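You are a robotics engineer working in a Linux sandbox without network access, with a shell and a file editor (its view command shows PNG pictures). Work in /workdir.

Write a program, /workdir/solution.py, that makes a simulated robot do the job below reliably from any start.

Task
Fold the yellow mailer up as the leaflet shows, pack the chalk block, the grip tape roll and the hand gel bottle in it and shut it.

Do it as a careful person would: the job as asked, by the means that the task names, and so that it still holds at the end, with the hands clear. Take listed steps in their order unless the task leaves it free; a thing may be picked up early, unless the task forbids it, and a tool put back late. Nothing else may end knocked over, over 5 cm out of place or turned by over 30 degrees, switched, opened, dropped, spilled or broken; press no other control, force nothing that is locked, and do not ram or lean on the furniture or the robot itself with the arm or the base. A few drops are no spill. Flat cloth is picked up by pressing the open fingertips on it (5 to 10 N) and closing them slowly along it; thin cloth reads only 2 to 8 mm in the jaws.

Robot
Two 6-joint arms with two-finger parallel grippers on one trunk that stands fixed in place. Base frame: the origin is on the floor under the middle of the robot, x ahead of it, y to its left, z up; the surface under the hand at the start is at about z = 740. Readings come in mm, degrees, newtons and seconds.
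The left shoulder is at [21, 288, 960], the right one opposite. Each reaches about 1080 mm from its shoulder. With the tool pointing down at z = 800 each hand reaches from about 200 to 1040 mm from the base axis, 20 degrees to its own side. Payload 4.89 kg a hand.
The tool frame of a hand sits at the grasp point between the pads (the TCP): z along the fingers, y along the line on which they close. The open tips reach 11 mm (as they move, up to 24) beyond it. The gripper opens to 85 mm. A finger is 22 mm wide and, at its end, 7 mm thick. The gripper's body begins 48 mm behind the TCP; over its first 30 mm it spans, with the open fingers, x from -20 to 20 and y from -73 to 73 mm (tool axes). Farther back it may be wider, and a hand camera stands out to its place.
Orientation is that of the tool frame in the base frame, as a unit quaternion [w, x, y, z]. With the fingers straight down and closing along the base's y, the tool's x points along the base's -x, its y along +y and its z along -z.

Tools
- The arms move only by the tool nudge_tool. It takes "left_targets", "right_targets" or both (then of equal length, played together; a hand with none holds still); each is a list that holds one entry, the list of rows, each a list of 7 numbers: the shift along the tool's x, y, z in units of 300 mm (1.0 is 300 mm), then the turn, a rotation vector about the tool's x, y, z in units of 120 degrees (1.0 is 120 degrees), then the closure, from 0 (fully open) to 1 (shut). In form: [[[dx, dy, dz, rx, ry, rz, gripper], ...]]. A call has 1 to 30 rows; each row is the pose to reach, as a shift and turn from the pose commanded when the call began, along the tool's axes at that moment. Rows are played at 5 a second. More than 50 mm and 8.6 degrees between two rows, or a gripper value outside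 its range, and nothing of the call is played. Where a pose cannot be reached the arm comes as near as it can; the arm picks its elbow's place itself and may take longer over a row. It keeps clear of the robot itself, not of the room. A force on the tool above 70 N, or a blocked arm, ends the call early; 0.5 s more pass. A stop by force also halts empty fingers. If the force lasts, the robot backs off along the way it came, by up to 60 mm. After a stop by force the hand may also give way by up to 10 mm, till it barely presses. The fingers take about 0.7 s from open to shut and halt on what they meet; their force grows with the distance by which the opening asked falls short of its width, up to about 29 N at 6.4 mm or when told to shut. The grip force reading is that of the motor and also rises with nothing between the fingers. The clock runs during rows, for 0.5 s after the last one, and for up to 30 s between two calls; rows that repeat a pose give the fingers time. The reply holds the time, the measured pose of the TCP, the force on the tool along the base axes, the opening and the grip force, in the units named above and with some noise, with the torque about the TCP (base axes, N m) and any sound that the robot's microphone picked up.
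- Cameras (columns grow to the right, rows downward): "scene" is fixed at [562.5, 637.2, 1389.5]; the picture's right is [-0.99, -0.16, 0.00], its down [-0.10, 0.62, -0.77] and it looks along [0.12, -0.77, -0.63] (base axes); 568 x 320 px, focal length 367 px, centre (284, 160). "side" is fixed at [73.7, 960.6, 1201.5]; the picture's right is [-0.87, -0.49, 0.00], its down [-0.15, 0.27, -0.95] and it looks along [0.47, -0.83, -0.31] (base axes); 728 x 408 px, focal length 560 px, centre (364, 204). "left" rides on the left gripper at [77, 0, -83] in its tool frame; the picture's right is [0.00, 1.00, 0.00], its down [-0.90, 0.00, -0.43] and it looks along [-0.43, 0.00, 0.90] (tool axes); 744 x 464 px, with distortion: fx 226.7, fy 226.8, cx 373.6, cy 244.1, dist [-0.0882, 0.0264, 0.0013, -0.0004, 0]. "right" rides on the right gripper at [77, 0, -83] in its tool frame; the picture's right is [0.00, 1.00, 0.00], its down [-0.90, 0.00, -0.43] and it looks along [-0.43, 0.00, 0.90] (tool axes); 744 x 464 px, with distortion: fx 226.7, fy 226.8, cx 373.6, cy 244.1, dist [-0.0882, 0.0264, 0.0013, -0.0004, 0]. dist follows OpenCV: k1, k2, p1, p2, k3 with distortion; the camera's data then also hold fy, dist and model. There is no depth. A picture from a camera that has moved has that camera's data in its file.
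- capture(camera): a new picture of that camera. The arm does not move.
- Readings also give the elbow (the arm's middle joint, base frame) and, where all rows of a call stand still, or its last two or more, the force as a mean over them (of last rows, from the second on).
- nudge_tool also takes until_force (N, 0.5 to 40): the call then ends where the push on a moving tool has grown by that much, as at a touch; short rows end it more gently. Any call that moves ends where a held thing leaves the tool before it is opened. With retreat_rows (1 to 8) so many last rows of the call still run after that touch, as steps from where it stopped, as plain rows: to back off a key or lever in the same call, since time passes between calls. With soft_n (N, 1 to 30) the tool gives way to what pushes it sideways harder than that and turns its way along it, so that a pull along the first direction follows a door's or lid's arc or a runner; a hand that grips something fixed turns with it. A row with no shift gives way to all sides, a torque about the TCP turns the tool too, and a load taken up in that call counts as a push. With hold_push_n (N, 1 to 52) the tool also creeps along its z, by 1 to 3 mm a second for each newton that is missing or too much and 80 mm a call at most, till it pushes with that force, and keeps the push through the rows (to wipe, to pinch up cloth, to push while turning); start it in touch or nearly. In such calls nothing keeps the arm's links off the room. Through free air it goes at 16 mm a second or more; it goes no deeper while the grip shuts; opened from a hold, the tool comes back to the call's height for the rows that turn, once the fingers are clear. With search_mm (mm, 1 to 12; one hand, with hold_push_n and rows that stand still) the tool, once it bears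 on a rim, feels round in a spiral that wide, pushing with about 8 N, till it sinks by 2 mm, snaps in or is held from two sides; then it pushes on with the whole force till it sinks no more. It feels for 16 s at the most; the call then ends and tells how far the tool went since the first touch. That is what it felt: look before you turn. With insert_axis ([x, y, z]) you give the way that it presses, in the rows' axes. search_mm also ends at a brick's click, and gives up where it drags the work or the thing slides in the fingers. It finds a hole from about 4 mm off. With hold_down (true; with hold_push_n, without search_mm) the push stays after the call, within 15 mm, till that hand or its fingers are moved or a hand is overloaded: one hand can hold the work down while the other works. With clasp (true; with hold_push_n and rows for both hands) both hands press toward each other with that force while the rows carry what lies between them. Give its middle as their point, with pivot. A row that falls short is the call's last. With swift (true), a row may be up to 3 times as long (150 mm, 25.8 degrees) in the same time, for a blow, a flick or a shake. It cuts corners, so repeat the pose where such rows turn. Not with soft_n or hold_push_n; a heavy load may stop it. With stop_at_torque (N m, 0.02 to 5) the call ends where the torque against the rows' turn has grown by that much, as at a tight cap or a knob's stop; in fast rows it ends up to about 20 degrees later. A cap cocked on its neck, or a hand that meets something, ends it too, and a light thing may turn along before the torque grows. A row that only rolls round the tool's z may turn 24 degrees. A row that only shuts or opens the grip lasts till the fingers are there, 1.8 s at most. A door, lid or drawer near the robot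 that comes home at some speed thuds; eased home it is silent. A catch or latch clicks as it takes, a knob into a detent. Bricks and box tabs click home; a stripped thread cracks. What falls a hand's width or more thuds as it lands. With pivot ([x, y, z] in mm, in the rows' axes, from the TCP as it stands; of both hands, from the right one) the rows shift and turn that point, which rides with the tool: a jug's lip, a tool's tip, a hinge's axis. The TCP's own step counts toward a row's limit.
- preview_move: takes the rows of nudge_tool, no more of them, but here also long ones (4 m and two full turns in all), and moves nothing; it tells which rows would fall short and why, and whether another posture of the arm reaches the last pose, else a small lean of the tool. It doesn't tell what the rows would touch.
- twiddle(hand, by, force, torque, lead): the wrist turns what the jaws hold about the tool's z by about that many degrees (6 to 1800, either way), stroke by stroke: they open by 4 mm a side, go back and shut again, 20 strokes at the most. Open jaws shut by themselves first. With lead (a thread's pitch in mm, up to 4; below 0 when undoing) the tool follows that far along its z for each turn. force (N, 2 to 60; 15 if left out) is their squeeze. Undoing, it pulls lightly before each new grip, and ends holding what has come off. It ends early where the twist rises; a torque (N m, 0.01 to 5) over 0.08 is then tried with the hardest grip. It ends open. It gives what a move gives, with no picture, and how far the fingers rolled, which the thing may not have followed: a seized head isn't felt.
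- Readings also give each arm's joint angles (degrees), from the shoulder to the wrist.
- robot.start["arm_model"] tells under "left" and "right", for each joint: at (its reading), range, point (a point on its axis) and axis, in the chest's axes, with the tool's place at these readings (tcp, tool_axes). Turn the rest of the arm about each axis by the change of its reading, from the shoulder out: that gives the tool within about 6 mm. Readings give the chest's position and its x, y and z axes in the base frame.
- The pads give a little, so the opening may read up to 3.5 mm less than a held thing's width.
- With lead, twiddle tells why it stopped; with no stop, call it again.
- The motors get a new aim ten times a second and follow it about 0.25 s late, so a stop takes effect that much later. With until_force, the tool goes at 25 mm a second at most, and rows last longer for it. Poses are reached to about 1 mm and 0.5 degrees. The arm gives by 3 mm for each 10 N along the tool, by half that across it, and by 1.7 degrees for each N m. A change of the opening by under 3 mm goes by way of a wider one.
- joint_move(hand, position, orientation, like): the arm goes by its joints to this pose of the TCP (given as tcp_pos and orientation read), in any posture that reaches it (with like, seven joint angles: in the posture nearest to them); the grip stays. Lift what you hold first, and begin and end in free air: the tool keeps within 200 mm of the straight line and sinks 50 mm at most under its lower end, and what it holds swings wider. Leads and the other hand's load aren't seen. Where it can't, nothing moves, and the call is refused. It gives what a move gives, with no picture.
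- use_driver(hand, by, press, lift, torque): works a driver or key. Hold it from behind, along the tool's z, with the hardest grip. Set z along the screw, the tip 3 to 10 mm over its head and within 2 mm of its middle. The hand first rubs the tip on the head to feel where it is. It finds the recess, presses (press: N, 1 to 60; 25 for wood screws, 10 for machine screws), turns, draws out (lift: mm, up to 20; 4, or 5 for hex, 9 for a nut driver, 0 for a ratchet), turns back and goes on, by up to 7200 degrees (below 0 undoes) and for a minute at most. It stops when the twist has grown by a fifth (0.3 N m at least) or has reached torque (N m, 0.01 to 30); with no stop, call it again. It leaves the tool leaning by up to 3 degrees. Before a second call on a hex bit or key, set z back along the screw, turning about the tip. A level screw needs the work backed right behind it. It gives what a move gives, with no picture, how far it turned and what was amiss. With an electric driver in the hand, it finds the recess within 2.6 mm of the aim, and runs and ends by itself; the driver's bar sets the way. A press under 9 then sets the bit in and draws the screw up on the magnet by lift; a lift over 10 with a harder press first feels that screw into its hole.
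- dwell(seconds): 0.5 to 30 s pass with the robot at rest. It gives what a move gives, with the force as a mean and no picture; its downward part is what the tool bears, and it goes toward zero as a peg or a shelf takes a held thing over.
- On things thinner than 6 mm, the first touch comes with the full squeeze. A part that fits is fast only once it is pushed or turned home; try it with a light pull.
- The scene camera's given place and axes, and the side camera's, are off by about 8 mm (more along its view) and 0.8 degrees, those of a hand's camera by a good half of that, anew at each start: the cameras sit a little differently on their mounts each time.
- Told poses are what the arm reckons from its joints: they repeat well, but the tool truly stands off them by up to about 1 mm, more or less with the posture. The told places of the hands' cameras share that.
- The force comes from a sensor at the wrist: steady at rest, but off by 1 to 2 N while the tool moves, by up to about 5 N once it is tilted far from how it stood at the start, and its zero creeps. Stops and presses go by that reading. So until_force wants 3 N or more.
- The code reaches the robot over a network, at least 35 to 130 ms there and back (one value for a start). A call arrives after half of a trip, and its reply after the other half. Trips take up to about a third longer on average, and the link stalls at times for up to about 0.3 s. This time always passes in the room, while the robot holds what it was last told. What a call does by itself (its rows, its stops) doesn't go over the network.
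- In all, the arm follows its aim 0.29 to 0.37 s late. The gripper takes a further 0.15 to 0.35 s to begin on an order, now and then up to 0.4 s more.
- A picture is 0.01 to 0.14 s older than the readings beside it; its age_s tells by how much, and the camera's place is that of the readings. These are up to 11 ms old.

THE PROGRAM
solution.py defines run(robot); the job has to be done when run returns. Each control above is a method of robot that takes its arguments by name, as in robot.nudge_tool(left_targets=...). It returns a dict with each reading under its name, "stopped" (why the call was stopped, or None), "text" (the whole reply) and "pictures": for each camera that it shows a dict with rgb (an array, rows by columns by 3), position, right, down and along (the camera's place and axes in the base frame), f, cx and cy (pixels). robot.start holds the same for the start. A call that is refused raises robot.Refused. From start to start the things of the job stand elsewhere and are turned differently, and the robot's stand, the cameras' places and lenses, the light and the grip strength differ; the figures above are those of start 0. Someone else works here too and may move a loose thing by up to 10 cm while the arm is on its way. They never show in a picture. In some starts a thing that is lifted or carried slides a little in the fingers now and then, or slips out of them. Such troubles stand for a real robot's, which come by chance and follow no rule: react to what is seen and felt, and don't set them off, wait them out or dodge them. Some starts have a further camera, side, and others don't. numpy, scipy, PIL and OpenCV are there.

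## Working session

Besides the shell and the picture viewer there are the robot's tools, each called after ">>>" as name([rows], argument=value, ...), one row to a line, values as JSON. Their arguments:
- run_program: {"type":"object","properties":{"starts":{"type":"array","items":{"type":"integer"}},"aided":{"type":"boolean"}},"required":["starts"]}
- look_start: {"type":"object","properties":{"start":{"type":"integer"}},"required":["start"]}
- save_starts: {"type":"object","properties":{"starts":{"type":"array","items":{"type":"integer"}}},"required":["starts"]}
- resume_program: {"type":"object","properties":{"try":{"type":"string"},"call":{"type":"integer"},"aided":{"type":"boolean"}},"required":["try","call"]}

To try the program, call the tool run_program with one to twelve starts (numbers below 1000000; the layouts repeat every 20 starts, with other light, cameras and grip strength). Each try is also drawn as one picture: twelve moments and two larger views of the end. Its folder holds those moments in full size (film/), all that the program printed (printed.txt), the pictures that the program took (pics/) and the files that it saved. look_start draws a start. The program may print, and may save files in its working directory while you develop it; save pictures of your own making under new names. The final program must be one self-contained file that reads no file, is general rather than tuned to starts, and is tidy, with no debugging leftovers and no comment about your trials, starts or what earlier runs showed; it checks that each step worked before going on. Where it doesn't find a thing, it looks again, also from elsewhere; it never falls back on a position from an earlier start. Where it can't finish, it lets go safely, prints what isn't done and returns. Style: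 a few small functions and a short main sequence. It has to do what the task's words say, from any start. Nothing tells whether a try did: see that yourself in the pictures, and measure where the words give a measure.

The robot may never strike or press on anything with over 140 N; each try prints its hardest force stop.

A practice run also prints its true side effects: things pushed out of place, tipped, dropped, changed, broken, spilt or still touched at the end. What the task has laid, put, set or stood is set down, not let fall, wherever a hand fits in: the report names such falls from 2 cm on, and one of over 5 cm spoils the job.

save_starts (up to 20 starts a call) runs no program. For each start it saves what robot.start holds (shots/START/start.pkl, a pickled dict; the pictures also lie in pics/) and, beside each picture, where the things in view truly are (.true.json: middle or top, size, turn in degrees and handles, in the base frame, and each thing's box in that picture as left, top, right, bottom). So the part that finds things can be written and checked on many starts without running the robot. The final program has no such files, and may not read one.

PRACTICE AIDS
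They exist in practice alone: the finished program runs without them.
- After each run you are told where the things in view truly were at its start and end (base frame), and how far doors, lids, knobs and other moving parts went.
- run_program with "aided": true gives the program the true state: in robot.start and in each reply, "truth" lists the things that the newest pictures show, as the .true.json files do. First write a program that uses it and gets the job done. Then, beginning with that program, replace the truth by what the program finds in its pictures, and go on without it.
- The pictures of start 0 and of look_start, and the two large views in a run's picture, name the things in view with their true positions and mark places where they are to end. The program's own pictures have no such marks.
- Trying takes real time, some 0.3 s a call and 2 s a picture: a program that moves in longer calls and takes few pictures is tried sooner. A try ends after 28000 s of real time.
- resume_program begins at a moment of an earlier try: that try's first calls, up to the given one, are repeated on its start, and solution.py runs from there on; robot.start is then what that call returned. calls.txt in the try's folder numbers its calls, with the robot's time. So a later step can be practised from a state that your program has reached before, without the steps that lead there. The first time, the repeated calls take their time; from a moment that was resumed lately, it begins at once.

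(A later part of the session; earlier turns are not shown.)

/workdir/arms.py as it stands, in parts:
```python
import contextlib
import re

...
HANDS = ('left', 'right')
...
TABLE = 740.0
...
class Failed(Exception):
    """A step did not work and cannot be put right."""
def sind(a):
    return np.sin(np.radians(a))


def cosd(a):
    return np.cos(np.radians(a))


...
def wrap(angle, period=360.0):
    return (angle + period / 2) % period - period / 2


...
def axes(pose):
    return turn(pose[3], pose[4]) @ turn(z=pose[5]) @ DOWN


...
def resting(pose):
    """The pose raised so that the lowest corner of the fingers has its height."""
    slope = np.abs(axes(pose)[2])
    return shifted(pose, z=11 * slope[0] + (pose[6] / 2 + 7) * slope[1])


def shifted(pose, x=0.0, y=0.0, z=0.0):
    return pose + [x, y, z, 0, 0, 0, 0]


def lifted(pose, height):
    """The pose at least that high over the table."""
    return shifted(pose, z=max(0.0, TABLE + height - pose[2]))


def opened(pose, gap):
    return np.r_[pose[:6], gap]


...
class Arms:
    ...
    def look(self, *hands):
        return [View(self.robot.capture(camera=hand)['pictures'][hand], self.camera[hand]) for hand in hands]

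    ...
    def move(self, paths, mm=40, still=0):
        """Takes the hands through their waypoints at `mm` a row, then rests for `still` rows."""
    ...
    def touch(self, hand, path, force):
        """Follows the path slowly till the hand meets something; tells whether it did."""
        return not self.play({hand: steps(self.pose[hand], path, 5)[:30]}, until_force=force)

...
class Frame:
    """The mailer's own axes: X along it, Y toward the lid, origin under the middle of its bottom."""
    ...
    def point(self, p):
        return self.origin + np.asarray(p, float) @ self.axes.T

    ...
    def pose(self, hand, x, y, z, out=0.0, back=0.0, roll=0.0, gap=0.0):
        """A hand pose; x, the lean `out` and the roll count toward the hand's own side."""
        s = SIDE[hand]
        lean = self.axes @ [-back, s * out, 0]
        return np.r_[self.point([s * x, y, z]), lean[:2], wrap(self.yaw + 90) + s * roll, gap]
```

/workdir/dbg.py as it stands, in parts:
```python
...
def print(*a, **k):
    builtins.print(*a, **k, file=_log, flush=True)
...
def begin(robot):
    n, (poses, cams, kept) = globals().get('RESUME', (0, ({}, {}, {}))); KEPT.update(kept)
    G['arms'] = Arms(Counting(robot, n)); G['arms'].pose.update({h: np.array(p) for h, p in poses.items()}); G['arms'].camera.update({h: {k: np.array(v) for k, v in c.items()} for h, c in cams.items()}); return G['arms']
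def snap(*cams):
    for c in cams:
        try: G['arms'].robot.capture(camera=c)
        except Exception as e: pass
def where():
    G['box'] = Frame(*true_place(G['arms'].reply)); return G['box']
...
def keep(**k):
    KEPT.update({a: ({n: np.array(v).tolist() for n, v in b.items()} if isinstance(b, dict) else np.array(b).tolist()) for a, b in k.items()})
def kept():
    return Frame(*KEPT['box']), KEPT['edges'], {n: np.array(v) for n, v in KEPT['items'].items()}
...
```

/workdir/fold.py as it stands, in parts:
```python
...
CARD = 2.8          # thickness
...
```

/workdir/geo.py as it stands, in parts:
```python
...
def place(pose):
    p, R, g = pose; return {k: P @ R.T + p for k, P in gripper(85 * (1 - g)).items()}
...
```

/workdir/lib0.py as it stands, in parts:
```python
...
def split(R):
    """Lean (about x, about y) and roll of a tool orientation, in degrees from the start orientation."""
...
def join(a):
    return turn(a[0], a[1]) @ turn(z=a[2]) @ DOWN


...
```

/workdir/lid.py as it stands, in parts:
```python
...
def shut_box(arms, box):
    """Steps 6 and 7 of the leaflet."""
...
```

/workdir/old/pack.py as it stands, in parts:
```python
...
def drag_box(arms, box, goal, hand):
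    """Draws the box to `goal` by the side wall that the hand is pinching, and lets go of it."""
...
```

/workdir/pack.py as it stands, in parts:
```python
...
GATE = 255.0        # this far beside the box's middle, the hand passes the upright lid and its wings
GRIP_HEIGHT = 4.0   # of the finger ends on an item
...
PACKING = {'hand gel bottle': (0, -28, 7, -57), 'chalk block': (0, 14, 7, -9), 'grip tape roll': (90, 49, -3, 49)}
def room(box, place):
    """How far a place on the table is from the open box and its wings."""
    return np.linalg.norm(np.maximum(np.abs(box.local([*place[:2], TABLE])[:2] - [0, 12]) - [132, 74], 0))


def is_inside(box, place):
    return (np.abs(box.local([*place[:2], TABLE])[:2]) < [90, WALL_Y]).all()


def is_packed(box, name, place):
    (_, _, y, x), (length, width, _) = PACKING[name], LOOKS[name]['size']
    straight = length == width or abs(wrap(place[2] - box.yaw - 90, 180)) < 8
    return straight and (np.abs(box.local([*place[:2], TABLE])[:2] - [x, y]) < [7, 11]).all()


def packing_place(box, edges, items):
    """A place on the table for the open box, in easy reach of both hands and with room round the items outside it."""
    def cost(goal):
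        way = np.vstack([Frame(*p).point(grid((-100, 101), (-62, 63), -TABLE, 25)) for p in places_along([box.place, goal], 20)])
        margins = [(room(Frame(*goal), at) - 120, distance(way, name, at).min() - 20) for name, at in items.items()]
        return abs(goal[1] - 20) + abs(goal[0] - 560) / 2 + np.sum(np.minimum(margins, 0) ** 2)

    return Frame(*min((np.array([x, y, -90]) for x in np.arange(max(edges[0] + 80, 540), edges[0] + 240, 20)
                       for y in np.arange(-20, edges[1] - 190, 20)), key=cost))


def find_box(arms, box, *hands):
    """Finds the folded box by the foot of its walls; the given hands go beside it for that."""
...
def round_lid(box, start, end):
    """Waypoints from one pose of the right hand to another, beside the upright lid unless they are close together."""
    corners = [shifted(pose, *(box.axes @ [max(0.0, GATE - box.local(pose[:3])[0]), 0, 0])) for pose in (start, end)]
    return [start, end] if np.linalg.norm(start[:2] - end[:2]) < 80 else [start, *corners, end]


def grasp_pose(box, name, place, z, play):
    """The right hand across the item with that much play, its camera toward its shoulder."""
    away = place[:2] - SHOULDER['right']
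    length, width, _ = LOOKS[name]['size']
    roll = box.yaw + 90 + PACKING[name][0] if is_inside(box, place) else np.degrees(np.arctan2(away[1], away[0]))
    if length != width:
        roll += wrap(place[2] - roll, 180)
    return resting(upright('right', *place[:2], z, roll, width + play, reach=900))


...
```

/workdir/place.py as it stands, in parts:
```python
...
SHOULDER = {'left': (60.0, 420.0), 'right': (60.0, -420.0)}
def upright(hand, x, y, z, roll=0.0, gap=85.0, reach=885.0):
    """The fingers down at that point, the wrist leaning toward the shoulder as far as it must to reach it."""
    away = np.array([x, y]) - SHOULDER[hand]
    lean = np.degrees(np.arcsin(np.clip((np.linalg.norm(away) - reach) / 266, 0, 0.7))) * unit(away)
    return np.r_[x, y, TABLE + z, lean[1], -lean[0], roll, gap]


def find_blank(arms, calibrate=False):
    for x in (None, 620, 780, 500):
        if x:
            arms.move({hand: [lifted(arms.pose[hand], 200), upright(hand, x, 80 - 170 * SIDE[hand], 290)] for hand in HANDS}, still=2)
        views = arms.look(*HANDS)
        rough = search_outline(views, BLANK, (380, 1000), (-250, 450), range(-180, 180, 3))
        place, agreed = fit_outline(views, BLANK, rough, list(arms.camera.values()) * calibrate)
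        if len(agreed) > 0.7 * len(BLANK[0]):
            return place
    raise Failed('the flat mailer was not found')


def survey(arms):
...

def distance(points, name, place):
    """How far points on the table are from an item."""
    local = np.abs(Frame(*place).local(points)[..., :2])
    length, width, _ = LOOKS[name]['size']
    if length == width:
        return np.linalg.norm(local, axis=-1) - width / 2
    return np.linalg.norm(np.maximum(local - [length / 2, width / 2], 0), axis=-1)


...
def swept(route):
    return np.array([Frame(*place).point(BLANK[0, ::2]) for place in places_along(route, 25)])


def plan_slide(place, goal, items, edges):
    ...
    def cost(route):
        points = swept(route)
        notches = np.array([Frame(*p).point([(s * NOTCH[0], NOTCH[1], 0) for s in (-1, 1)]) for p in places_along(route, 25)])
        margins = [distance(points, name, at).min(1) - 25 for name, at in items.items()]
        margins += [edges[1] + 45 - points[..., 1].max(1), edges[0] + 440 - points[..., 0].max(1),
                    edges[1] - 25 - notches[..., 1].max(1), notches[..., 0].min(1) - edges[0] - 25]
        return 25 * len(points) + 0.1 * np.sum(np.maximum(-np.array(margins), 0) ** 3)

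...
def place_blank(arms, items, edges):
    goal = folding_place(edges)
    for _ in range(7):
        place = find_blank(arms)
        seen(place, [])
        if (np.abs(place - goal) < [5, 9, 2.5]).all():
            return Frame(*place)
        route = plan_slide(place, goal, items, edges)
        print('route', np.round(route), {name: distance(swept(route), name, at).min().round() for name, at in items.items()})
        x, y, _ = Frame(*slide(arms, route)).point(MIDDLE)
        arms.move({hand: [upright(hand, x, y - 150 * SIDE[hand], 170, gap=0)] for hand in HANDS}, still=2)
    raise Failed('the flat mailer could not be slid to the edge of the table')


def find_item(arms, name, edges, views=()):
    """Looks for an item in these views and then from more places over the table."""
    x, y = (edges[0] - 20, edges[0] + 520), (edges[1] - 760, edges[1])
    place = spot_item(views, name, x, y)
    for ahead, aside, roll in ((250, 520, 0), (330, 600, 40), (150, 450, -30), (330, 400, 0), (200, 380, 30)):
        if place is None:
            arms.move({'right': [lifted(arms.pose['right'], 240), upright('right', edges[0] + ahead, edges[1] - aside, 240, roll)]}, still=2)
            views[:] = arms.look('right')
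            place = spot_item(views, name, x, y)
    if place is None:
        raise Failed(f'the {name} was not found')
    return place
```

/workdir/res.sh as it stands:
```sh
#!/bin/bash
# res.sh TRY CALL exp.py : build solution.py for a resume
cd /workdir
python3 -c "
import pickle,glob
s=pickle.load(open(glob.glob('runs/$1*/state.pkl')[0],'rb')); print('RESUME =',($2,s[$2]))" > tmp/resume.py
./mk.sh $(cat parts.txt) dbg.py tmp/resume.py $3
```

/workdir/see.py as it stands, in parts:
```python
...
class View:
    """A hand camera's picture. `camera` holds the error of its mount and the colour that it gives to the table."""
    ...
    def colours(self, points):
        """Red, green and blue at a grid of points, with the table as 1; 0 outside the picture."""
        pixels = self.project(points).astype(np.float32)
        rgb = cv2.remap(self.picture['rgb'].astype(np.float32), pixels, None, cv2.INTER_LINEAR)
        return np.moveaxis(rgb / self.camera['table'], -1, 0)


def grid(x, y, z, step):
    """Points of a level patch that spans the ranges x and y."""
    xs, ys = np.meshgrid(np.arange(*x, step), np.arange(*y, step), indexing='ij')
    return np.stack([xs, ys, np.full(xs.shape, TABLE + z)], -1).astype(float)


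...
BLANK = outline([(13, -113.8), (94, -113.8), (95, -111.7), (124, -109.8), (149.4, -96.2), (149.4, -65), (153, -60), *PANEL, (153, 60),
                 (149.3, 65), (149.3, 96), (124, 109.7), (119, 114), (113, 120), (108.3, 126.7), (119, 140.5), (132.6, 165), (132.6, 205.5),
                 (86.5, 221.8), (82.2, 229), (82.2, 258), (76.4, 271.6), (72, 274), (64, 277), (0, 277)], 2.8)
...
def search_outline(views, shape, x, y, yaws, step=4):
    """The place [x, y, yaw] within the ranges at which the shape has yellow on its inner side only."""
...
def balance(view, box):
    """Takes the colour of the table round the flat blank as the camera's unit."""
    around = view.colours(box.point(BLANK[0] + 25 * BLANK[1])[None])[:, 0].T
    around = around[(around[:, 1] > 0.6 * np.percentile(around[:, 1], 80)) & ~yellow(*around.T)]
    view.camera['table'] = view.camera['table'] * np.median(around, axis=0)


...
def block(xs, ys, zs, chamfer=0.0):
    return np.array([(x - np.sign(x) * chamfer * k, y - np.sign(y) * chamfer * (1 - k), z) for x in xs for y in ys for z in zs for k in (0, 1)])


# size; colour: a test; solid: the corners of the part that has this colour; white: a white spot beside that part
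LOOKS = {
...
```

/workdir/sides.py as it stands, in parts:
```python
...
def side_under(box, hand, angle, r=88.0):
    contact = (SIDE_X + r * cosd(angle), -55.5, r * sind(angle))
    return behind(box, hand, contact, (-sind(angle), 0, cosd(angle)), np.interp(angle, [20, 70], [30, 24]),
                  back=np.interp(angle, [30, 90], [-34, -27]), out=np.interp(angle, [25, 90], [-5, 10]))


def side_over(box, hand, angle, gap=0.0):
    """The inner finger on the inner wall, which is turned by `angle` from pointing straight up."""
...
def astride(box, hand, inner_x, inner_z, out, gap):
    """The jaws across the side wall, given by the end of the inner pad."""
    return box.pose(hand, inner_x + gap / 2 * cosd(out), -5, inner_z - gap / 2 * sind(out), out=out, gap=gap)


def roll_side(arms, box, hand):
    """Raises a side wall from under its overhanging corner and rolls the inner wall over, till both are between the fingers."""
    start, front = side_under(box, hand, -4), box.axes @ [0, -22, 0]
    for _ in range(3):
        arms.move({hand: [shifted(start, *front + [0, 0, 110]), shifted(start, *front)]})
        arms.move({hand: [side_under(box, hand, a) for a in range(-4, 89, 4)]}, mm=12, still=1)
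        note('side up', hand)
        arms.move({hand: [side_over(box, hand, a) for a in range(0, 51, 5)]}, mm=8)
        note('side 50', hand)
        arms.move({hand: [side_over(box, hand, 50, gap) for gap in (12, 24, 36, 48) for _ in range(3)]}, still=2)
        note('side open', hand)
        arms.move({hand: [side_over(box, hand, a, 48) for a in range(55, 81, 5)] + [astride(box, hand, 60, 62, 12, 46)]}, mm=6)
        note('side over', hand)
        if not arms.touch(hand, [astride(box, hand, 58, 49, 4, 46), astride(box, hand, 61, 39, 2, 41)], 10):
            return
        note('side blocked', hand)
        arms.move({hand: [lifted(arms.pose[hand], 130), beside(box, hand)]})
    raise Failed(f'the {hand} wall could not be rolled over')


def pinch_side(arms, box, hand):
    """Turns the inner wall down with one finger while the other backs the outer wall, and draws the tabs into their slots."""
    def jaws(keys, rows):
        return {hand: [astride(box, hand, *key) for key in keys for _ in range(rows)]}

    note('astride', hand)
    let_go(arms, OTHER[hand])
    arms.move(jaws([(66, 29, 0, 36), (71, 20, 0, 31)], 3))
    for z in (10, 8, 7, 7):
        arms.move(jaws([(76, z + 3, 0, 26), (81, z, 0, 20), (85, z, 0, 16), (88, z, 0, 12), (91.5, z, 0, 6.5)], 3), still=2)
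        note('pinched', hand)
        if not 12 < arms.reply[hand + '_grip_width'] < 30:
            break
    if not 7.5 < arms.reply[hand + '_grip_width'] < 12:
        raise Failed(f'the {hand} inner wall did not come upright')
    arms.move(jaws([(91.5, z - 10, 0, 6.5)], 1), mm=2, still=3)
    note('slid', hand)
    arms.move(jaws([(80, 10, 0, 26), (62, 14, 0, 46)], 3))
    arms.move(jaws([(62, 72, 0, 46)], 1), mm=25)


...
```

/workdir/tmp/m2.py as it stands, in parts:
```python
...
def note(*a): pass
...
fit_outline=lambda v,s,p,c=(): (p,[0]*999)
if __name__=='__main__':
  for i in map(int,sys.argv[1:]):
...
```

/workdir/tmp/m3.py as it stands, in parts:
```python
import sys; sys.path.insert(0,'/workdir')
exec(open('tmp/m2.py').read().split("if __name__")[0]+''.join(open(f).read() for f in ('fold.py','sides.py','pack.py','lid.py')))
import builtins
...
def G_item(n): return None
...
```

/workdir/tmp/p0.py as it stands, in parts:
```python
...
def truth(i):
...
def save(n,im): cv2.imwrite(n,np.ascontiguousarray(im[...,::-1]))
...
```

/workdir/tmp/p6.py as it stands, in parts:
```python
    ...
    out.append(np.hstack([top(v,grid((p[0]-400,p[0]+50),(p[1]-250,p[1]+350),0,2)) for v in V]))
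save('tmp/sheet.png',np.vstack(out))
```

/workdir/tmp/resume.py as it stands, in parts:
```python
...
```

```bash
cd /workdir && python3 - <<'E'
s=open('sides.py').read()
a=s.index('    start, front = side_under'); b=s.index('def pinch_side')
s=s[:a]+'''    start = shifted(side_under(box, hand, -4), *(box.axes @ [0, -22, 0]))
    arms.move({hand: [shifted(start, z=110), start]})
    arms.move({hand: [side_under(box, hand, a) for a in range(-4, 89, 4)]}, mm=12, still=1)
    note('side up', hand)
    arms.move({hand: [side_over(box, hand, a) for a in range(0, 51, 5)]}, mm=8)
    arms.move({hand: [side_over(box, hand, 50, gap) for gap in (12, 24, 36, 48) for _ in range(3)]}, still=2)
    arms.move({hand: [side_over(box, hand, a, 48) for a in range(55, 81, 5)] + [astride(box, hand, 60, 62, 12, 46)]}, mm=6)
    note('side over', hand)
    if arms.touch(hand, [astride(box, hand, 58, 49, 4, 46), astride(box, hand, 61, 39, 2, 41)], 14):
        raise Failed(f'the {hand} wall did not come between the fingers')


'''+s[b:]
open('sides.py','w').write(s)
E
sed -n 1,30p tmp/p3.py; ls runs/042_start5/pics | tail -22 | grep png; grep -E "item|thud|lies" runs/042_start5/log.txt | cut -c1-200; grep -E "item|thud|lies" runs/044_start49/log.txt | cut -c1-200
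```

```text
exec(open('tmp/p0.py').read())
fi=fit_item
def fit_item(*a):
    r=fi(*a); L.append(round(r[0],1)); return r
for i in range(20):
    s=pickle.load(open(f'shots/{i}/start.pkl','rb')); C={h:cam() for h in HANDS}; V=[View(s['pictures'][h],C[h]) for h in HANDS]
    p=search_outline(V,BLANK,(400,950),(-200,400),range(-180,180,3))
    for v in V: balance(v,Frame(*p))
    q,good=fit_outline(V,BLANK,p,list(C.values())); T=truth(i); m=T['yellow mailer']; out=[]; t=time.time()
    for n in LOOKS:
        L=[]; r=spot_item(V,n,(350,1100),(-600,200))
        out.append('%s %s'%(None if r is None else np.r_[r[:2]-T[n]['centre'][:2],wrap(r[2]-T[n]['yaw'])].round(0),[float(x) for x in sorted(L)]))
    print(i,' | '.join(out),round(time.time()-t,1))
209_left.png
210_right.png
214_right.png
216_right.png
218_right.png
220_right.png
222_right.png
224_right.png
225_left.png
226_right.png
227_scene.png
item hand gel bottle [888.1   3.  320.3] [888.7   3.2 318.7] ([888.0, 3.0, 751.0], -40.0)
item hand gel bottle [ 896.5 -202.   163.7] [ 896.7 -201.5  164.7] ([897.0, -203.0, 751.0], 165.0)
   #166: heard: thud
lies hand gel bottle [257.5 208.1   0. ] [ 827.3 -215.1  167.5] ([828.0, -216.0, 751.0], 168.0)
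item hand gel bottle [ 827.3 -215.1  167.5] [ 827.3 -214.5  168.3] ([828.0, -216.0, 751.0], 168.0)
   #186: stopped in row 7 (right hand): the force on the tool changed by as much as was asked; the commanded pose now lies on the row's line, as far along as the tool got
lies hand gel bottle [-60.1  10.    0. ] [ 629.   102.2 -182.1] ([628.0, 99.0, 754.0], 180.0)
item chalk block [ 600.9 -214.7  134.9] [ 601.  -214.3  134.4] ([600.0, -215.0, 755.0], 135.0)
   #203: stopped in row 7 (right hand): the force on the tool changed by as much as was asked; the commanded pose now lies on the row's line, as far along as the tool got
lies hand gel bottle [-60.2   9.9   0. ] [ 628.9  102.1 -181.2] ([628.0, 99.0, 754.0], 180.0)
lies chalk block [-9.8  8.3  0. ] [627.3  51.7 179.5] ([626.0, 50.0, 758.0], 180.0)
item grip tape roll [ 722.8 -268.2  124.7] [ 723.1 -268.3 -165.7] ([724.0, -269.0, 752.0], 72.0)
   #220: stopped in row 7 (right hand): the force on the tool changed by as much as was asked; the commanded pose now lies on the row's line, as far along as the tool got
lies hand gel bottle [-62.6   9.5   0. ] [ 628.5  101.5 -181.2] ([627.0, 99.0, 754.0], 180.0)
lies chalk block [-12.1   8.    0. ] [627.   51.  179.7] ([626.0, 50.0, 758.0], 180.0)
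lies grip tape roll [48.6 -0.4  0. ] [ 618.6   -9.7 -173.8] ([615.0, -8.0, 755.0], 149.0)
```

```bash
cd /workdir && cat tmp/p0.py | head -20; cat > tmp/p5.py <<'E'
import json,glob,pickle,sys
src=''.join(open(f).read() for f in ('arms.py','see.py')); exec(src)
from PIL import Image
def load(path,cam):
    j=json.load(open(path[:-4]+'.json')); j={k:(np.array(v) if isinstance(v,list) else v) for k,v in j.items()}; j['rgb']=np.array(Image.open(path).convert('RGB')); return View(j,cam)
def camera(run):
    st=pickle.load(open(run+'/state.pkl','rb')); c={k:np.array(v) for k,v in st[max(st)][1]['right'].items()}
    if (c['table']==128).all():
        v=load(run+'/pics/000_right.png',c); p=search_outline([v],BLANK,(400,950),(-200,400),range(-180,180,3)); balance(v,Frame(*p))
    return c
if __name__=='__main__':
    tiles=[]
    for run,xy in (('runs/043_start4',(648,-217)),('runs/043_start10',(685,-62))):
        c=camera(run); print(c['table'])
        for n,h in (('000',30),('008',50),('011' if '10' in run[-2:] else '010',50),('013',50),('024',30),('026',30),('029',30)):
            v=load(f'{run}/pics/{n}_right.png',c); r,g,b=v.colours(grid((xy[0]-90,xy[0]+90),(xy[1]-90,xy[1]+90),h,1))
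            print(n,[x[85:95,85:95].mean().round(2) for x in (r,g,b)], [np.percentile(x,[30,60]).round(2) for x in (b,b/r)])
            tiles.append(np.vstack([np.clip(np.dstack([r,g,b])*120,0,255), np.repeat(np.clip((b/r-0.8)*400,0,255)[...,None],3,2)]))
    Image.fromarray(np.vstack([np.hstack(tiles[:7]),np.hstack(tiles[7:])]).astype(np.uint8)).save('tmp/sheet.png')
E
python3 tmp/p5.py
```

```text
import pickle, json, sys, glob, time
exec(open('arms.py').read()+open('see.py').read())
np.set_printoptions(suppress=True,precision=2,linewidth=170)
def truth(i):
    T={}
    for cam in ('scene','left','right','side'):
        for t in json.load(open(f'shots/{i}/pics/000_{cam}.true.json'))['things']: T.setdefault(t['name'],t)
    return T
def load(f):
    c=json.load(open(f[:-4]+'.json')); c={k:(np.array(v) if isinstance(v,list) else v) for k,v in c.items()}; c['rgb']=cv2.imread(f)[...,::-1].copy(); return c
def cam(): return dict(mount=np.zeros(6),table=np.full(3,128.))
def save(n,im): cv2.imwrite(n,np.ascontiguousarray(im[...,::-1]))
def top(v,P): return np.clip(np.moveaxis(v.colours(P),0,-1)*128,0,255).astype(np.uint8)
[149.125  132.125  108.8125]
000 [np.float64(1.09), np.float64(1.15), np.float64(1.3)] [array([0.93, 1.01]), array([1.  , 1.01])]
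008 [np.float64(0.97), np.float64(1.02), np.float64(1.14)] [array([0.63, 0.77]), array([0.98, 1.  ])]
010 [np.float64(1.13), np.float64(1.19), np.float64(1.34)] [array([0.76, 0.85]), array([0.99, 1.  ])]
013 [np.float64(1.31), np.float64(1.38), np.float64(1.56)] [array([0.87, 0.96]), array([1.  , 1.02])]
024 [np.float64(1.06), np.float64(1.12), np.float64(1.25)] [array([0.65, 0.77]), array([0.98, 1.  ])]
026 [np.float64(1.22), np.float64(1.28), np.float64(1.44)] [array([0.8 , 0.89]), array([0.99, 1.  ])]
029 [np.float64(1.3), np.float64(1.38), np.float64(1.55)] [array([0.87, 0.95]), array([1.  , 1.02])]
[147.90625    141.76171875 123.93603516]
000 [np.float64(0.93), np.float64(0.98), np.float64(1.09)] [array([0.85, 0.93]), array([0.98, 0.99])]
008 [np.float64(1.2), np.float64(1.26), np.float64(1.4)] [array([0.62, 0.81]), array([0.97, 0.99])]
011 [np.float64(1.21), np.float64(1.27), np.float64(1.41)] [array([0.68, 0.8 ]), array([0.97, 0.99])]
013 [np.float64(1.28), np.float64(1.34), np.float64(1.49)] [array([0.75, 0.91]), array([0.98, 1.  ])]
024 [np.float64(1.2), np.float64(1.26), np.float64(1.4)] [array([0.66, 0.83]), array([0.97, 0.99])]
026 [np.float64(1.28), np.float64(1.34), np.float64(1.49)] [array([0.73, 0.88]), array([0.98, 0.99])]
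029 [np.float64(1.37), np.float64(1.44), np.float64(1.6)] [array([0.86, 1.  ]), array([0.99, 1.01])]
```

View /workdir/tmp/sheet.png

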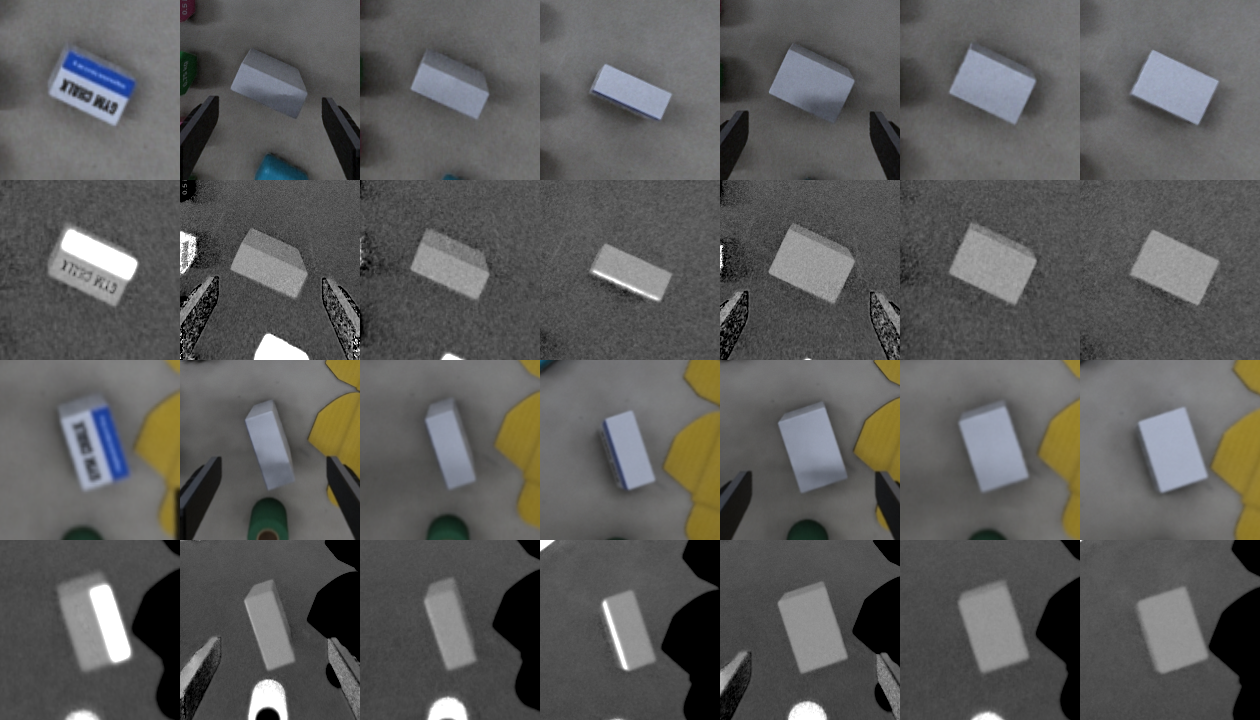

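```bash
cd /workdir && cp see.py tmp/see_044.py && cp pack.py tmp/pack_044.py && cp place.py tmp/place_044.py && python3 - <<'E'
s=open('see.py').read()
a=s.index('# size; colour: a test')
s=s[:a]+'''def turquoise(r, g, b):
    return (r < 0.62 * g) & (b > 1.05 * g) & (b < 1.6 * g)


def blue(r, g, b):
    return (r < 0.9 * g) & (b > 1.5 * g)


def green(r, g, b):
    return (r < 0.76 * g) & (b > 0.62 * g) & (b < 1.05 * g)


def white(least):
    return lambda r, g, b: (b > least * r) & (b < 1.45 * r) & (g > 0.45)


# For each way in which an item may lie, the usual one first: its length, width and height, a test for
# a colour, the corners of the part that has this colour, and a white spot that tells its ends apart.
Looks = collections.namedtuple('Looks', 'size colour solid spot', defaults=[None])
RIM = [(25.5 * cosd(a), 25.5 * sind(a)) for a in range(0, 360, 15)]
LOOKS = {
    'hand gel bottle': [Looks((85, 40, 22), turquoise, block((-42, 25), (-20, 20), (4, 19), 3.5), (34, 0, 17)),
                        Looks((85, 22, 40), turquoise, block((-42, 25), (-11, 11), (4, 37), 2.5), (34, 0, 26))],
    'chalk block': [Looks((75, 50, 30), blue, block((-37, 37), (-25, -6), (30,)), (0, 20, 30)),
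                    *(Looks((75, w, h), white(least), block((-37, 37), (-w / 2, w / 2), (low, h)))
                      for w, h in ((50, 30), (30, 50)) for least, low in ((1.06, 3), (1.12, h)))],
    'grip tape roll': [Looks((51, 51, 25), green, np.array([(x, y, z) for x, y in RIM for z in (1, 25)])),
                       Looks((51, 25, 51), green, np.array([(x, y, z + 25.5) for x, z in RIM for y in (-12, 12)]))]}
WAYS = np.array([(cosd(a), sind(a)) for a in range(0, 360, 10)]).T


def fit_item(view, looks, blob):
    """Lays the item's coloured part, as the camera would see it, over the points of a blob: (misfit, item)."""
    eye = view.picture['position'] + view.camera['mount'][:3] @ view.axes
    extent = (blob[:, :2] @ WAYS).max(0)

    def errors(v):
        rays = Frame(*v[:3]).point(looks.solid) - eye
        return ((eye + rays * (blob[0, 2] - eye[2]) / rays[:, 2:])[:, :2] @ WAYS).max(0) + v[3] - extent

    def whiteness(fit):
        return view.colours(Frame(*fit.x[:3]).point(grid((-3, 4), (-3, 4), -TABLE, 2) + looks.spot))[2].mean()

    long = np.linalg.eigh(np.cov(blob[:, :2].T))[1][:, 1]
    yaws = np.degrees(np.arctan2(long[1], long[0])) + np.array([0, 180] if looks.spot else [0, 60, 120])
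    fits = [least_squares(errors, [*blob[:, :2].mean(0), yaw, 0], diff_step=1e-4) for yaw in yaws]
    fit = max(fits, key=whiteness if looks.spot else lambda f: -f.cost)
    misfit = np.sqrt(np.mean(fit.fun ** 2)) + abs(fit.x[3]) / 2
    slant = np.linalg.norm(fit.x[:2] - eye[:2]) / (eye[2] - TABLE)
    return (misfit + 2 * slant if misfit < 3 else np.inf), np.r_[fit.x[:3], looks.size]


def spot_item(views, name, x, y):
    """The item as [x, y, yaw, length, width, height] within these ranges; None if no view shows it whole."""
    fits = [(np.inf, None)]
    for view in views:
        for unusual, looks in enumerate(LOOKS[name]):
            patch = grid(x, y, looks.size[2], 1.0)
            r, g, b = view.colours(patch)
            mask = cv2.morphologyEx((looks.colour(r, g, b) & (g > 0.22)).astype(np.uint8), cv2.MORPH_OPEN, np.ones((3, 3)))
            count, labels, stats, _ = cv2.connectedComponentsWithStats(cv2.morphologyEx(mask, cv2.MORPH_CLOSE, np.ones((5, 5))))
            found = [fit_item(view, looks, patch[labels == k]) for k in range(1, count) if 700 < stats[k, 4] < 6000]
            fits += [(misfit + 0.7 * bool(unusual), item) for misfit, item in found]
    return min(fits, key=lambda fit: fit[0])[1]
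'''
open('see.py','w').write(s)
s=open('arms.py').read().replace("import contextlib\n","import collections\nimport contextlib\n"); open('arms.py','w').write(s)
E
cat > tmp/p6.py <<'E'
exec(open('tmp/p5.py').read().split("if __name__")[0]); np.set_printoptions(suppress=True,precision=1,linewidth=200)
import time
fi=fit_item
def fit_item(view,looks,blob):
    r=fi(view,looks,blob)
    if r[0]<99: L.append('%d:%.1f'%([id(x) for x in LOOKS[N]].index(id(looks)),r[0]))
    return r
def show(run,pics,names=LOOKS,c=None):
    global L,N
    c=c or camera(run)
    for n in pics:
        v=load(f'{run}/pics/{n}_right.png',c); out=[]; t=time.time()
        for N in names:
            L=[]; r=spot_item([v],N,(400,1000),(-520,300)); out.append('%s %s'%(None if r is None else r[:5].round().astype(int),' '.join(L)))
        print(n,' | '.join(out),'%.1fs'%(time.time()-t))
if __name__=='__main__':
    show('runs/043_start4',['000','008','010','013','024','026','029'])
    show('runs/043_start10',['000','008','011','013','024','026','029'])
    show('runs/042_start5',['210','214','216','218','220','222','224','226'])
    for s in (49,51,55): show(f'runs/044_start{s}',[p[-13:-10] for p in sorted(glob.glob(f'runs/044_start{s}/pics/*right.png'))][-16:-5])
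E
python3 tmp/p6.py
```

```text
000 [ 805 -194   63   85   40] 0:3.5 | [ 646 -215  245   75   50] 0:2.2 1:2.1 | [811 -21  47  51  51] 0:4.9 0.7s
008 [ 804 -195   62   85   40] 0:4.2 | [ 648 -218   66   75   30] 3:2.4 4:2.5 | None  0.5s
010 [ 805 -194   62   85   40] 0:3.6 | [ 649 -217   66   75   30] 3:2.0 4:2.4 | None  0.4s
013 [ 804 -192   63   85   40] 0:2.6 | [ 650 -216   67   75   30] 3:1.5 4:1.1 | [810 -21  60  51  51] 0:4.0 0.6s
024 [ 804 -195   62   85   40] 0:4.2 | [ 644 -216   65   75   50] 1:2.2 2:2.4 | None  0.5s
026 [ 805 -194   62   85   40] 0:3.6 | [ 645 -215   65   75   50] 1:1.8 2:2.3 3:3.4 | None  0.6s
029 [ 804 -192   63   85   40] 0:2.6 | [ 645 -212   65   75   50] 1:1.3 2:1.7 | [811 -21  60  51  51] 0:3.5 1:4.6 0.6s
000 [ 559 -153  307   85   40] 0:1.9 1:3.5 | [ 682  -57 -163   75   50] 0:2.9 1:2.5 | [810 -65 -52  51  51] 0:3.8 1:4.3 0.8s
008 None  | [685 -63  18  75  30] 3:1.7 4:2.3 | [812 -66 181  51  51] 0:4.5 0.7s
011 [ 560 -154  308   85   40] 0:2.0 1:3.4 | [685 -63  18  75  30] 3:1.4 4:2.0 | [811 -66 180  51  51] 0:3.0 1:3.6 0.8s
013 [ 559 -154  308   85   40] 0:2.6 1:2.8 | [685 -64  17  75  30] 3:1.5 4:1.4 | [811 -66 -30  51  51] 0:1.8 1:3.4 0.7s
024 None  | [ 685  -60 -162   75   50] 1:1.7 2:2.0 | [812 -67 180  51  51] 0:4.3 1.3s
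026 [ 560 -154  308   85   40] 0:2.1 1:3.3 | [ 685  -59 -162   75   50] 1:1.6 2:2.4 | [811 -66 180  51  51] 0:3.0 1:3.5 0.9s
029 [ 559 -154  308   85   40] 0:2.7 1:3.0 | [ 684  -59 -162   75   50] 1:1.2 2:1.5 | [811 -66 -31  51  51] 0:1.8 1:3.5 0.8s
210 None  | [644 -87 295  75  50] 0:2.2 | [ 768 -116  168   51   51] 0:5.0 0.8s
214 None  | [645 -87 295  75  50] 0:3.9 | [ 770 -118  128   51   51] 0:5.3 0.6s
216 [897  -2 317  85  22] 1:3.3 | [654 -84 115  75  30] 3:2.9 | [ 769 -118  202   51   51] 0:1.4 0.6s
218 [897  -3 318  85  22] 1:3.6 | [645 -89 295  75  50] 0:2.7 | [ 769 -119  120   51   51] 0:1.6 1.0s
220 [897  -2 317  85  22] 1:3.8 | [645 -88 295  75  50] 0:2.3 4:3.4 | [ 769 -118  136   51   51] 0:2.9 1:3.4 0.7s
222 [899  -3 316  85  22] 1:2.7 | None  | [ 769 -119   82   51   51] 0:2.0 1:3.4 0.6s
224 [898  -2 316  85  22] 1:3.4 | [645 -88 295  75  50] 0:2.4 4:3.1 | [ 770 -119  120   51   51] 0:2.2 1:3.5 0.8s
226 [898  -2 317  85  22] 1:3.3 | [645 -88 295  75  50] 0:2.4 4:3.1 | [ 770 -119  119   51   51] 0:2.2 1:3.4 0.7s
208 None  | [ 621 -193  314   75   50] 0:3.5 | [ 725 -273  119   51   51] 0:6.4 0.6s
210 [ 827 -215  168   85   40] 0:1.9 | None  | [ 724 -269  105   51   51] 0:0.9 0.6s
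212 [ 827 -215  168   85   40] 0:2.0 | None  | [ 724 -268   67   51   51] 0:1.5 1:3.5 0.6s
218 None  | None  | None  0.6s
228 [ 629  102 -182   85   40] 0:2.7 | [ 599 -214  134   75   50] 0:3.7 | [ 725 -272  120   51   51] 0:6.4 0.6s
230 None  | [ 601 -215  135   75   50] 0:2.2 | [ 725 -270  150   51   51] 0:4.1 0.7s
237 None  | None  | None  0.6s
247 [ 629  102 -181   85   40] 0:2.5 | [628  52 179  75  50] 0:1.6 | [ 725 -274  121   51   51] 0:6.6 0.5s
249 None  | None  | [ 723 -268  -45   51   51] 0:1.7 1:3.5 0.5s
255 None  | None  | None  0.6s
262 [ 629  102 -181   85   40] 0:2.7 | [627  51 180  75  50] 0:1.7 | [619 -10 -97  51  51] 0:3.4 1:3.1 0.6s
167 None  | None  | None  0.5s
190 None  | [ 553 -212  226   75   50] 0:2.7 3:2.8 4:2.8 | None  0.6s
192 [ 869 -126  240   85   40] 0:2.4 | None  | [ 729 -184 -179   51   51] 0:2.8 1:3.1 0.5s
199 None  | [ 555 -212  227   75   50] 0:1.8 | None  0.6s
208 [578  96 176  85  40] 0:2.8 | [ 553 -211  227   75   50] 0:3.8 | None  0.6s
211 None  | [ 554 -213  226   75   50] 0:2.3 | None  0.7s
217 None  | None  | None  0.5s
227 [578  97 177  85  40] 0:3.0 | [576  51 178  75  50] 0:1.7 | None  0.6s
229 None  | None  | [ 729 -186  -45   51   51] 0:1.9 1:3.5 0.5s
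235 None  | None  | None  0.6s
242 [577  97 177  85  40] 0:3.0 | [575  50 177  75  50] 0:1.7 | [563 -12 234  51  51] 0:3.7 1:3.3 0.6s
164 None  | None  | None  0.5s
187 None  | None  | None  0.6s
190 [ 828 -229  322   85   40] 0:2.0 | [ 923 -352   85   75   50] 0:4.1 1:4.7 | [ 810 -357  103   51   51] 0:4.7 0.6s
196 None  | None  | None  0.5s
206 [633  80   1  85  40] 0:2.6 | None  | None  0.5s
208 None  | [ 922 -356   84   75   50] 0:2.0 | None  0.5s
215 None  | None  | None  0.4s
224 [634  80   1  85  40] 0:2.6 | [635  31   1  75  50] 0:1.9 | None  0.5s
227 None  | None  | [ 811 -355  -54   51   51] 0:1.5 1:3.5 0.5s
233 None  | None  | None  0.5s
240 [632  79   1  85  40] 0:2.5 | [635  30   1  75  50] 0:1.7 | [625 -33  89  51  51] 0:3.7 1:3.2 0.5s
```

```bash
cd /workdir && python3 - <<'E'
def rep(f,*pairs):
    s=open(f).read()
    for a,b in pairs:
        assert a in s,(f,a); s=s.replace(a,b)
    open(f,'w').write(s)
rep('see.py',("0.7 * bool(unusual)","1.5 * bool(unusual)"))
rep('place.py',("""def distance(points, name, place):
    \"\"\"How far points on the table are from an item.\"\"\"
    local = np.abs(Frame(*place).local(points)[..., :2])
    length, width, _ = LOOKS[name]['size']
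""","""def distance(points, item):
    \"\"\"How far points on the table are from an item.\"\"\"
    local, (length, width) = np.abs(Frame(*item[:3]).local(points)[..., :2]), item[3:5]
"""),("[distance(points, name, at).min(1) - 25 for name, at in items.items()]","[distance(points, item).min(1) - 25 for item in items.values()]"),
("distance(swept(route), name, at)","distance(swept(route), at)"),
("""    place = spot_item(views, name, x, y)
    for ahead""","""    item = spot_item(views, name, x, y)
    for ahead"""),("        if place is None:\n            arms.move({'right'","        if item is None:\n            arms.move({'right'"),
("            place = spot_item(views, name, x, y)\n    if place is None:","            item = spot_item(views, name, x, y)\n    if item is None:"),
("was not found')\n    return place\n","was not found')\n    return item\n"))
s=open('pack.py').read()
a=s.index('def is_packed'); b=s.index('def packing_place')
s=s[:a]+'''def is_packed(box, name, item):
    spin, _, y, x = PACKING[name]
    straight = item[3] == item[4] or abs(wrap(item[2] - box.yaw - 90 - spin, 180)) < 8
    return straight and (np.abs(box.local([*item[:2], TABLE])[:2] - [x, y]) < [7, 11]).all()


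'''+s[b:]
s=s.replace("(room(Frame(*goal), at) - 120, distance(way, name, at).min() - 20) for name, at in items.items()]","(room(Frame(*goal), item) - 120, distance(way, item).min() - 20) for item in items.values() if not is_inside(box, item)]")
a=s.index('def grasp_pose')
s=s[:a]+'''def grasp_pose(box, name, item, z, play):
    """The right hand across the item with that much play, its camera toward its shoulder."""
    x, y, yaw, length, width, _ = item
    away = item[:2] - SHOULDER['right']
    roll = box.yaw + 90 + PACKING[name][0] if is_inside(box, item) else np.degrees(np.arctan2(away[1], away[0]))
    if length != width:
        roll += wrap(yaw - roll, 180)
    return resting(upright('right', x, y, z, roll, width + play, reach=900))


def holds(arms, item):
    return abs(arms.reply['right_grip_width'] - item[4] + 1) < 3.5


def grip(arms, box, name, item):
    """Goes down round the item, shuts the fingers and lifts it a little; tells whether it is held."""
    floor, play = (CARD, 9) if is_inside(box, item) else (0, 14)
    arms.touch('right', [grasp_pose(box, name, item, z, play) for z in (48, floor + GRIP_HEIGHT)], 10)
    low = arms.pose['right']
    if low[2] > TABLE + floor + item[5] - 8:
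        return False
    tight = opened(low, low[6] - play - 7)
    arms.move({'right': [tight] * 5 + [shifted(tight, z=6)]}, still=1)
    note('gripped', 'right')
    if holds(arms, item):
        return True
    arms.move({'right': [low]}, still=4)
    return False


def put_in(arms, box, name, item):
    """Carries the held item round the lid, sets it down in the box and pushes it to its place."""
    def inside(x, z, gap, pitch=0.0):
        return box.pose('right', x, y - np.interp(z, [40, 80], [0, 9]), z, out=-pitch * sind(spin), back=pitch * cosd(spin), roll=spin, gap=gap)

    (spin, x, y, goal), width, held = PACKING[name], item[4], lifted(arms.pose['right'], 85)
    pitch = held[3:5] @ [-sind(held[5]), cosd(held[5])]
    if not is_inside(box, held):
        arms.move({'right': round_lid(box, held, inside(GATE, 85, held[6], pitch))})
        box, held = find_box(arms, box, 'left'), arms.pose['right']
    arms.move({'right': [held, inside(x, 85, held[6], pitch)]}, still=1)
    note('over', 'right')
    if holds(arms, item):
        arms.move({'right': [inside(x, 36, held[6], pitch)]}, mm=25)
        arms.touch('right', [inside(x, GRIP_HEIGHT - 1, held[6], pitch)], 4)
        note('down', 'right')
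    if holds(arms, item):
        free = opened(arms.pose['right'], width + 6)
        arms.move({'right': [free] * 5 + [lifted(free, 75)]}, mm=20)
        if goal != x:
            start, end = x + width / 2 + 21, goal + width / 2 + 12.5
            arms.move({'right': [inside(start, 70, 0)] * 4 + [inside(start, 40, 0)]}, mm=20)
            if not arms.touch('right', [inside(start, 8, 0)], 6):
                arms.move({'right': [inside(end, 8, 0), inside(end, 8, 0), inside(end + 6, 10, 0)]}, mm=6)
    arms.move({'right': [lifted(arms.pose['right'], 100), box.pose('right', 0, 3, 100, gap=85)]}, still=4)
    return box


def pack(arms, box, items, edges):
    """Packs the items in turn; whatever is not seen in its place afterwards is found and gripped anew."""
    for _ in range(16):
        name = next((name for name in items if not is_packed(box, name, items[name])), None)
        if name is None:
            return box
        if room(box, items[name]) < 70 and not is_inside(box, items[name]):
            before, box = box, find_box(arms, drag_box(arms, box, packing_place(box, edges, items), 'left'), 'left')
            for item in items.values():
                item[:3] += (box.place - before.place) * is_inside(before, item)
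        over = grasp_pose(box, name, items[name], 62, 22)
        arms.move({'right': round_lid(box, lifted(arms.pose['right'], 110), lifted(over, 110)) + [over]}, still=2)
        item = items[name] = find_item(arms, name, edges, arms.look('right'))
        print('item', name, item.round(1), G_item(name))
        if np.abs(grasp_pose(box, name, item, 62, 22) - arms.pose['right']).max() < 8 and grip(arms, box, name, item):
            box = put_in(arms, box, name, item)
            views = arms.look('right')
            for other in [other for other in items if other == name or is_inside(box, items[other])]:
                items[other] = find_item(arms, other, edges, views)
                print('lies', other, box.local([*items[other][:2], TABLE]).round(1), items[other].round(1), G_item(other))
        keep(items=items)
    raise Failed('the things do not all lie in their places in the box')
'''
open('pack.py','w').write(s)
E
grep -E "seen|item|dragged" runs/044_start51/log.txt | sed -n 13,19p | cut -c1-100;  grep -E "seen|item|dragged" runs/044_start59/log.txt | sed -n 13,19p | cut -c1-100
cat > e17.py <<'E'
def run(robot):
    arms = begin(robot); box, edges, items = kept(); box = find_box(arms, where(), *HANDS)
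    items = {n: np.r_[v[:3], LOOKS[n][0].size] for n, v in items.items()}
    for name, item in items.items():
        x, y, yaw, L, W, H = item
        # grip across the width, set down leaning so that it tips on its edge
        for _ in range(1):
            g = grasp_pose(box, name, item, 62, 22); roll = g[5]
            if L > 80:
                g = grasp_pose(box, name, item, 6, 14); roll = g[5]
                def at(lean, zc, gap):
                    p = np.r_[x, y, TABLE + zc, np.array([cosd(roll), sind(roll)]) * lean, roll, gap]
                    return shifted(p, *(5 * axes(p)[:, 2]))
                continue
            roll = wrap(yaw + 90 - 20, 180) + 20 if L != W else 90
            def at(lean, zc, gap):
                p = np.r_[x, y, TABLE + zc, np.array([-sind(roll), cosd(roll)]) * lean, roll, gap]
                return shifted(p, *(3 * axes(p)[:, 2]))
            try:
                arms.move({'right': round_lid(box, lifted(arms.pose['right'], 150), at(-42, 130, 85)) + [at(-42, H / 2, 85)]}, still=2)
                arms.move({'right': [at(-42, H / 2, L - 8)]}, still=6)
                arms.move({'right': [at(-42, 60, L - 8), at(42, 60, L - 8), at(42, W / 2 + 2, L - 8)]}, still=2)
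                arms.move({'right': [at(42, W / 2 + 2, 85)] * 6 + [at(42, 130, 85)]})
            except Failed as e:
                print('tip failed', e); arms.move({'right': [opened(arms.pose['right'], 85)] * 5 + [lifted(opened(arms.pose['right'], 85), 130)]})
    try:
        box = pack(arms, box, items, edges)
        shut_box(arms, find_box(arms, box, *HANDS))
        print('OK')
    except Failed as e:
        print('failed', e)
    note('end', 'left'); snap('left', 'right')
E
```

```text
#136 seen [457.7  -7.2 -90.6] 54 [-0.3 -0.2 -0.6]
#152 dragged t358 | l [-143   96   30] d[-0.2  0.1 -0.1] F[ 0.  -0.4 -0.8] g10 | bwall=86 fwall=86 l
#156 seen [566.4  37.5 -90.5] 136 [ 1.4 -2.5 -0.5]
item hand gel bottle [ 870.  -127.   238.7] [ 868.6 -125.8  240.4] ([870.0, -125.0, 751.0], -121.0)
#164 seen [566.7  37.5 -90.4] 119 [ 1.7 -2.5 -0.4]
item chalk block [ 555.9 -210.8  226.5] [ 554.2 -212.5  226. ] ([555.0, -212.0, 755.0], -133.0)
#181 seen [566.4  41.7 -90.4] 118 [ 1.4  1.7 -0.4]
#134 seen [506.2  48.1 -90. ] 49 [-0.8  1.1  0. ]
#151 dragged t358 | l [-87  54  29] d[-0.5 -0.2 -1.5] F[ 0.5 -1.2  0. ] g10 | bwall=86 fwall=86 lbea
#155 seen [570.2  38.8 -90.3] 133 [ 1.2 -1.2 -0.3]
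item hand gel bottle [ 831.9 -113.9  352. ] [ 831.8 -113.4  352.5] ([831.0, -114.0, 751.0], -8.0)
#163 seen [569.7  41.5 -90.2] 99 [ 0.7  1.5 -0.2]
item chalk block [ 588.9 -207.8   42. ] [ 647.  -146.    42.9] ([649.0, -146.0, 755.0], 43.0)
#176 dragged t407 | l [-174  -10   29] d[-0.1  0.6 -1.4] F[ 0.7 -0.6 -0.3] g10 | bwall=86 fwall=86 l
```

```bash
cd /workdir && ./res.sh 044_start51 156 e17.py; tail -12 runs/042_start5/log.txt | cut -c1-120
```

```text
#155 slid t364 | l [-96  -4   5] d[-0.9  1.2  5. ] F[-0.3 -2.4 13.8] g9 | fwall=85 lbear=90 lfear=90 liwall=100 lowall=9
#159 pressed t372 | l [-95  10  57] d[-0.3  0.1  8.3] F[-0.2 -5.1 21.8] g0 | lbear=90 lfear=90 liwall=92 lowall=90 lwtop
#160 seated t374 | l [-95  -5  75] d[-0.4  0.2  0.1] F[ 0.1  0.3 -0.4] g0 | lbear=90 lfear=90 liwall=91 lowall=89 lwtop=
#163 dragged t384 | l [-98  55  30] d[-0.9  0.   0. ] F[ 0.3 -1.  -0.1] g10 | bwall=85 fwall=85 lbear=90 lfear=90 liwall
#167 seen [627.  159.6 -89.9] 130 [ 2.  -1.4  0.1]
item hand gel bottle [888.1   3.  320.3] [888.7   3.2 318.7] ([888.0, 3.0, 751.0], -40.0)
#171 gripped t400 | r [157 262  16] d[0.  0.8 1.9] F[-0.8 -0.1 -0.7] g41 | bwall=85 fwall=85 lbear=90 lfear=90 liwall=92
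   #172: stopped in row 9 (right hand): the held thing left the tool; the commanded pose is now the measured one
#176 seen [627.1 162.5 -89.9] 79 [2.1 1.5 0.1]
#177 over t409 | r [-30  -1  87] d[-1.8  1.4  1.6] F[-0.5  0.1  0.3] g33 | bwall=85 fwall=85 lbear=90 lfear=90 liwall=92
Not done: the mailer is not packed, not shut; the hand gel bottle was not found.
#189 failed t428 | l [-197  -70  131] d[-0.2  0.6  0.8] F[-2.2 -0.7  0.7] g0 | r [ 92 110 242] d[-1.7  1.4  2.2] F[-0.3 
```

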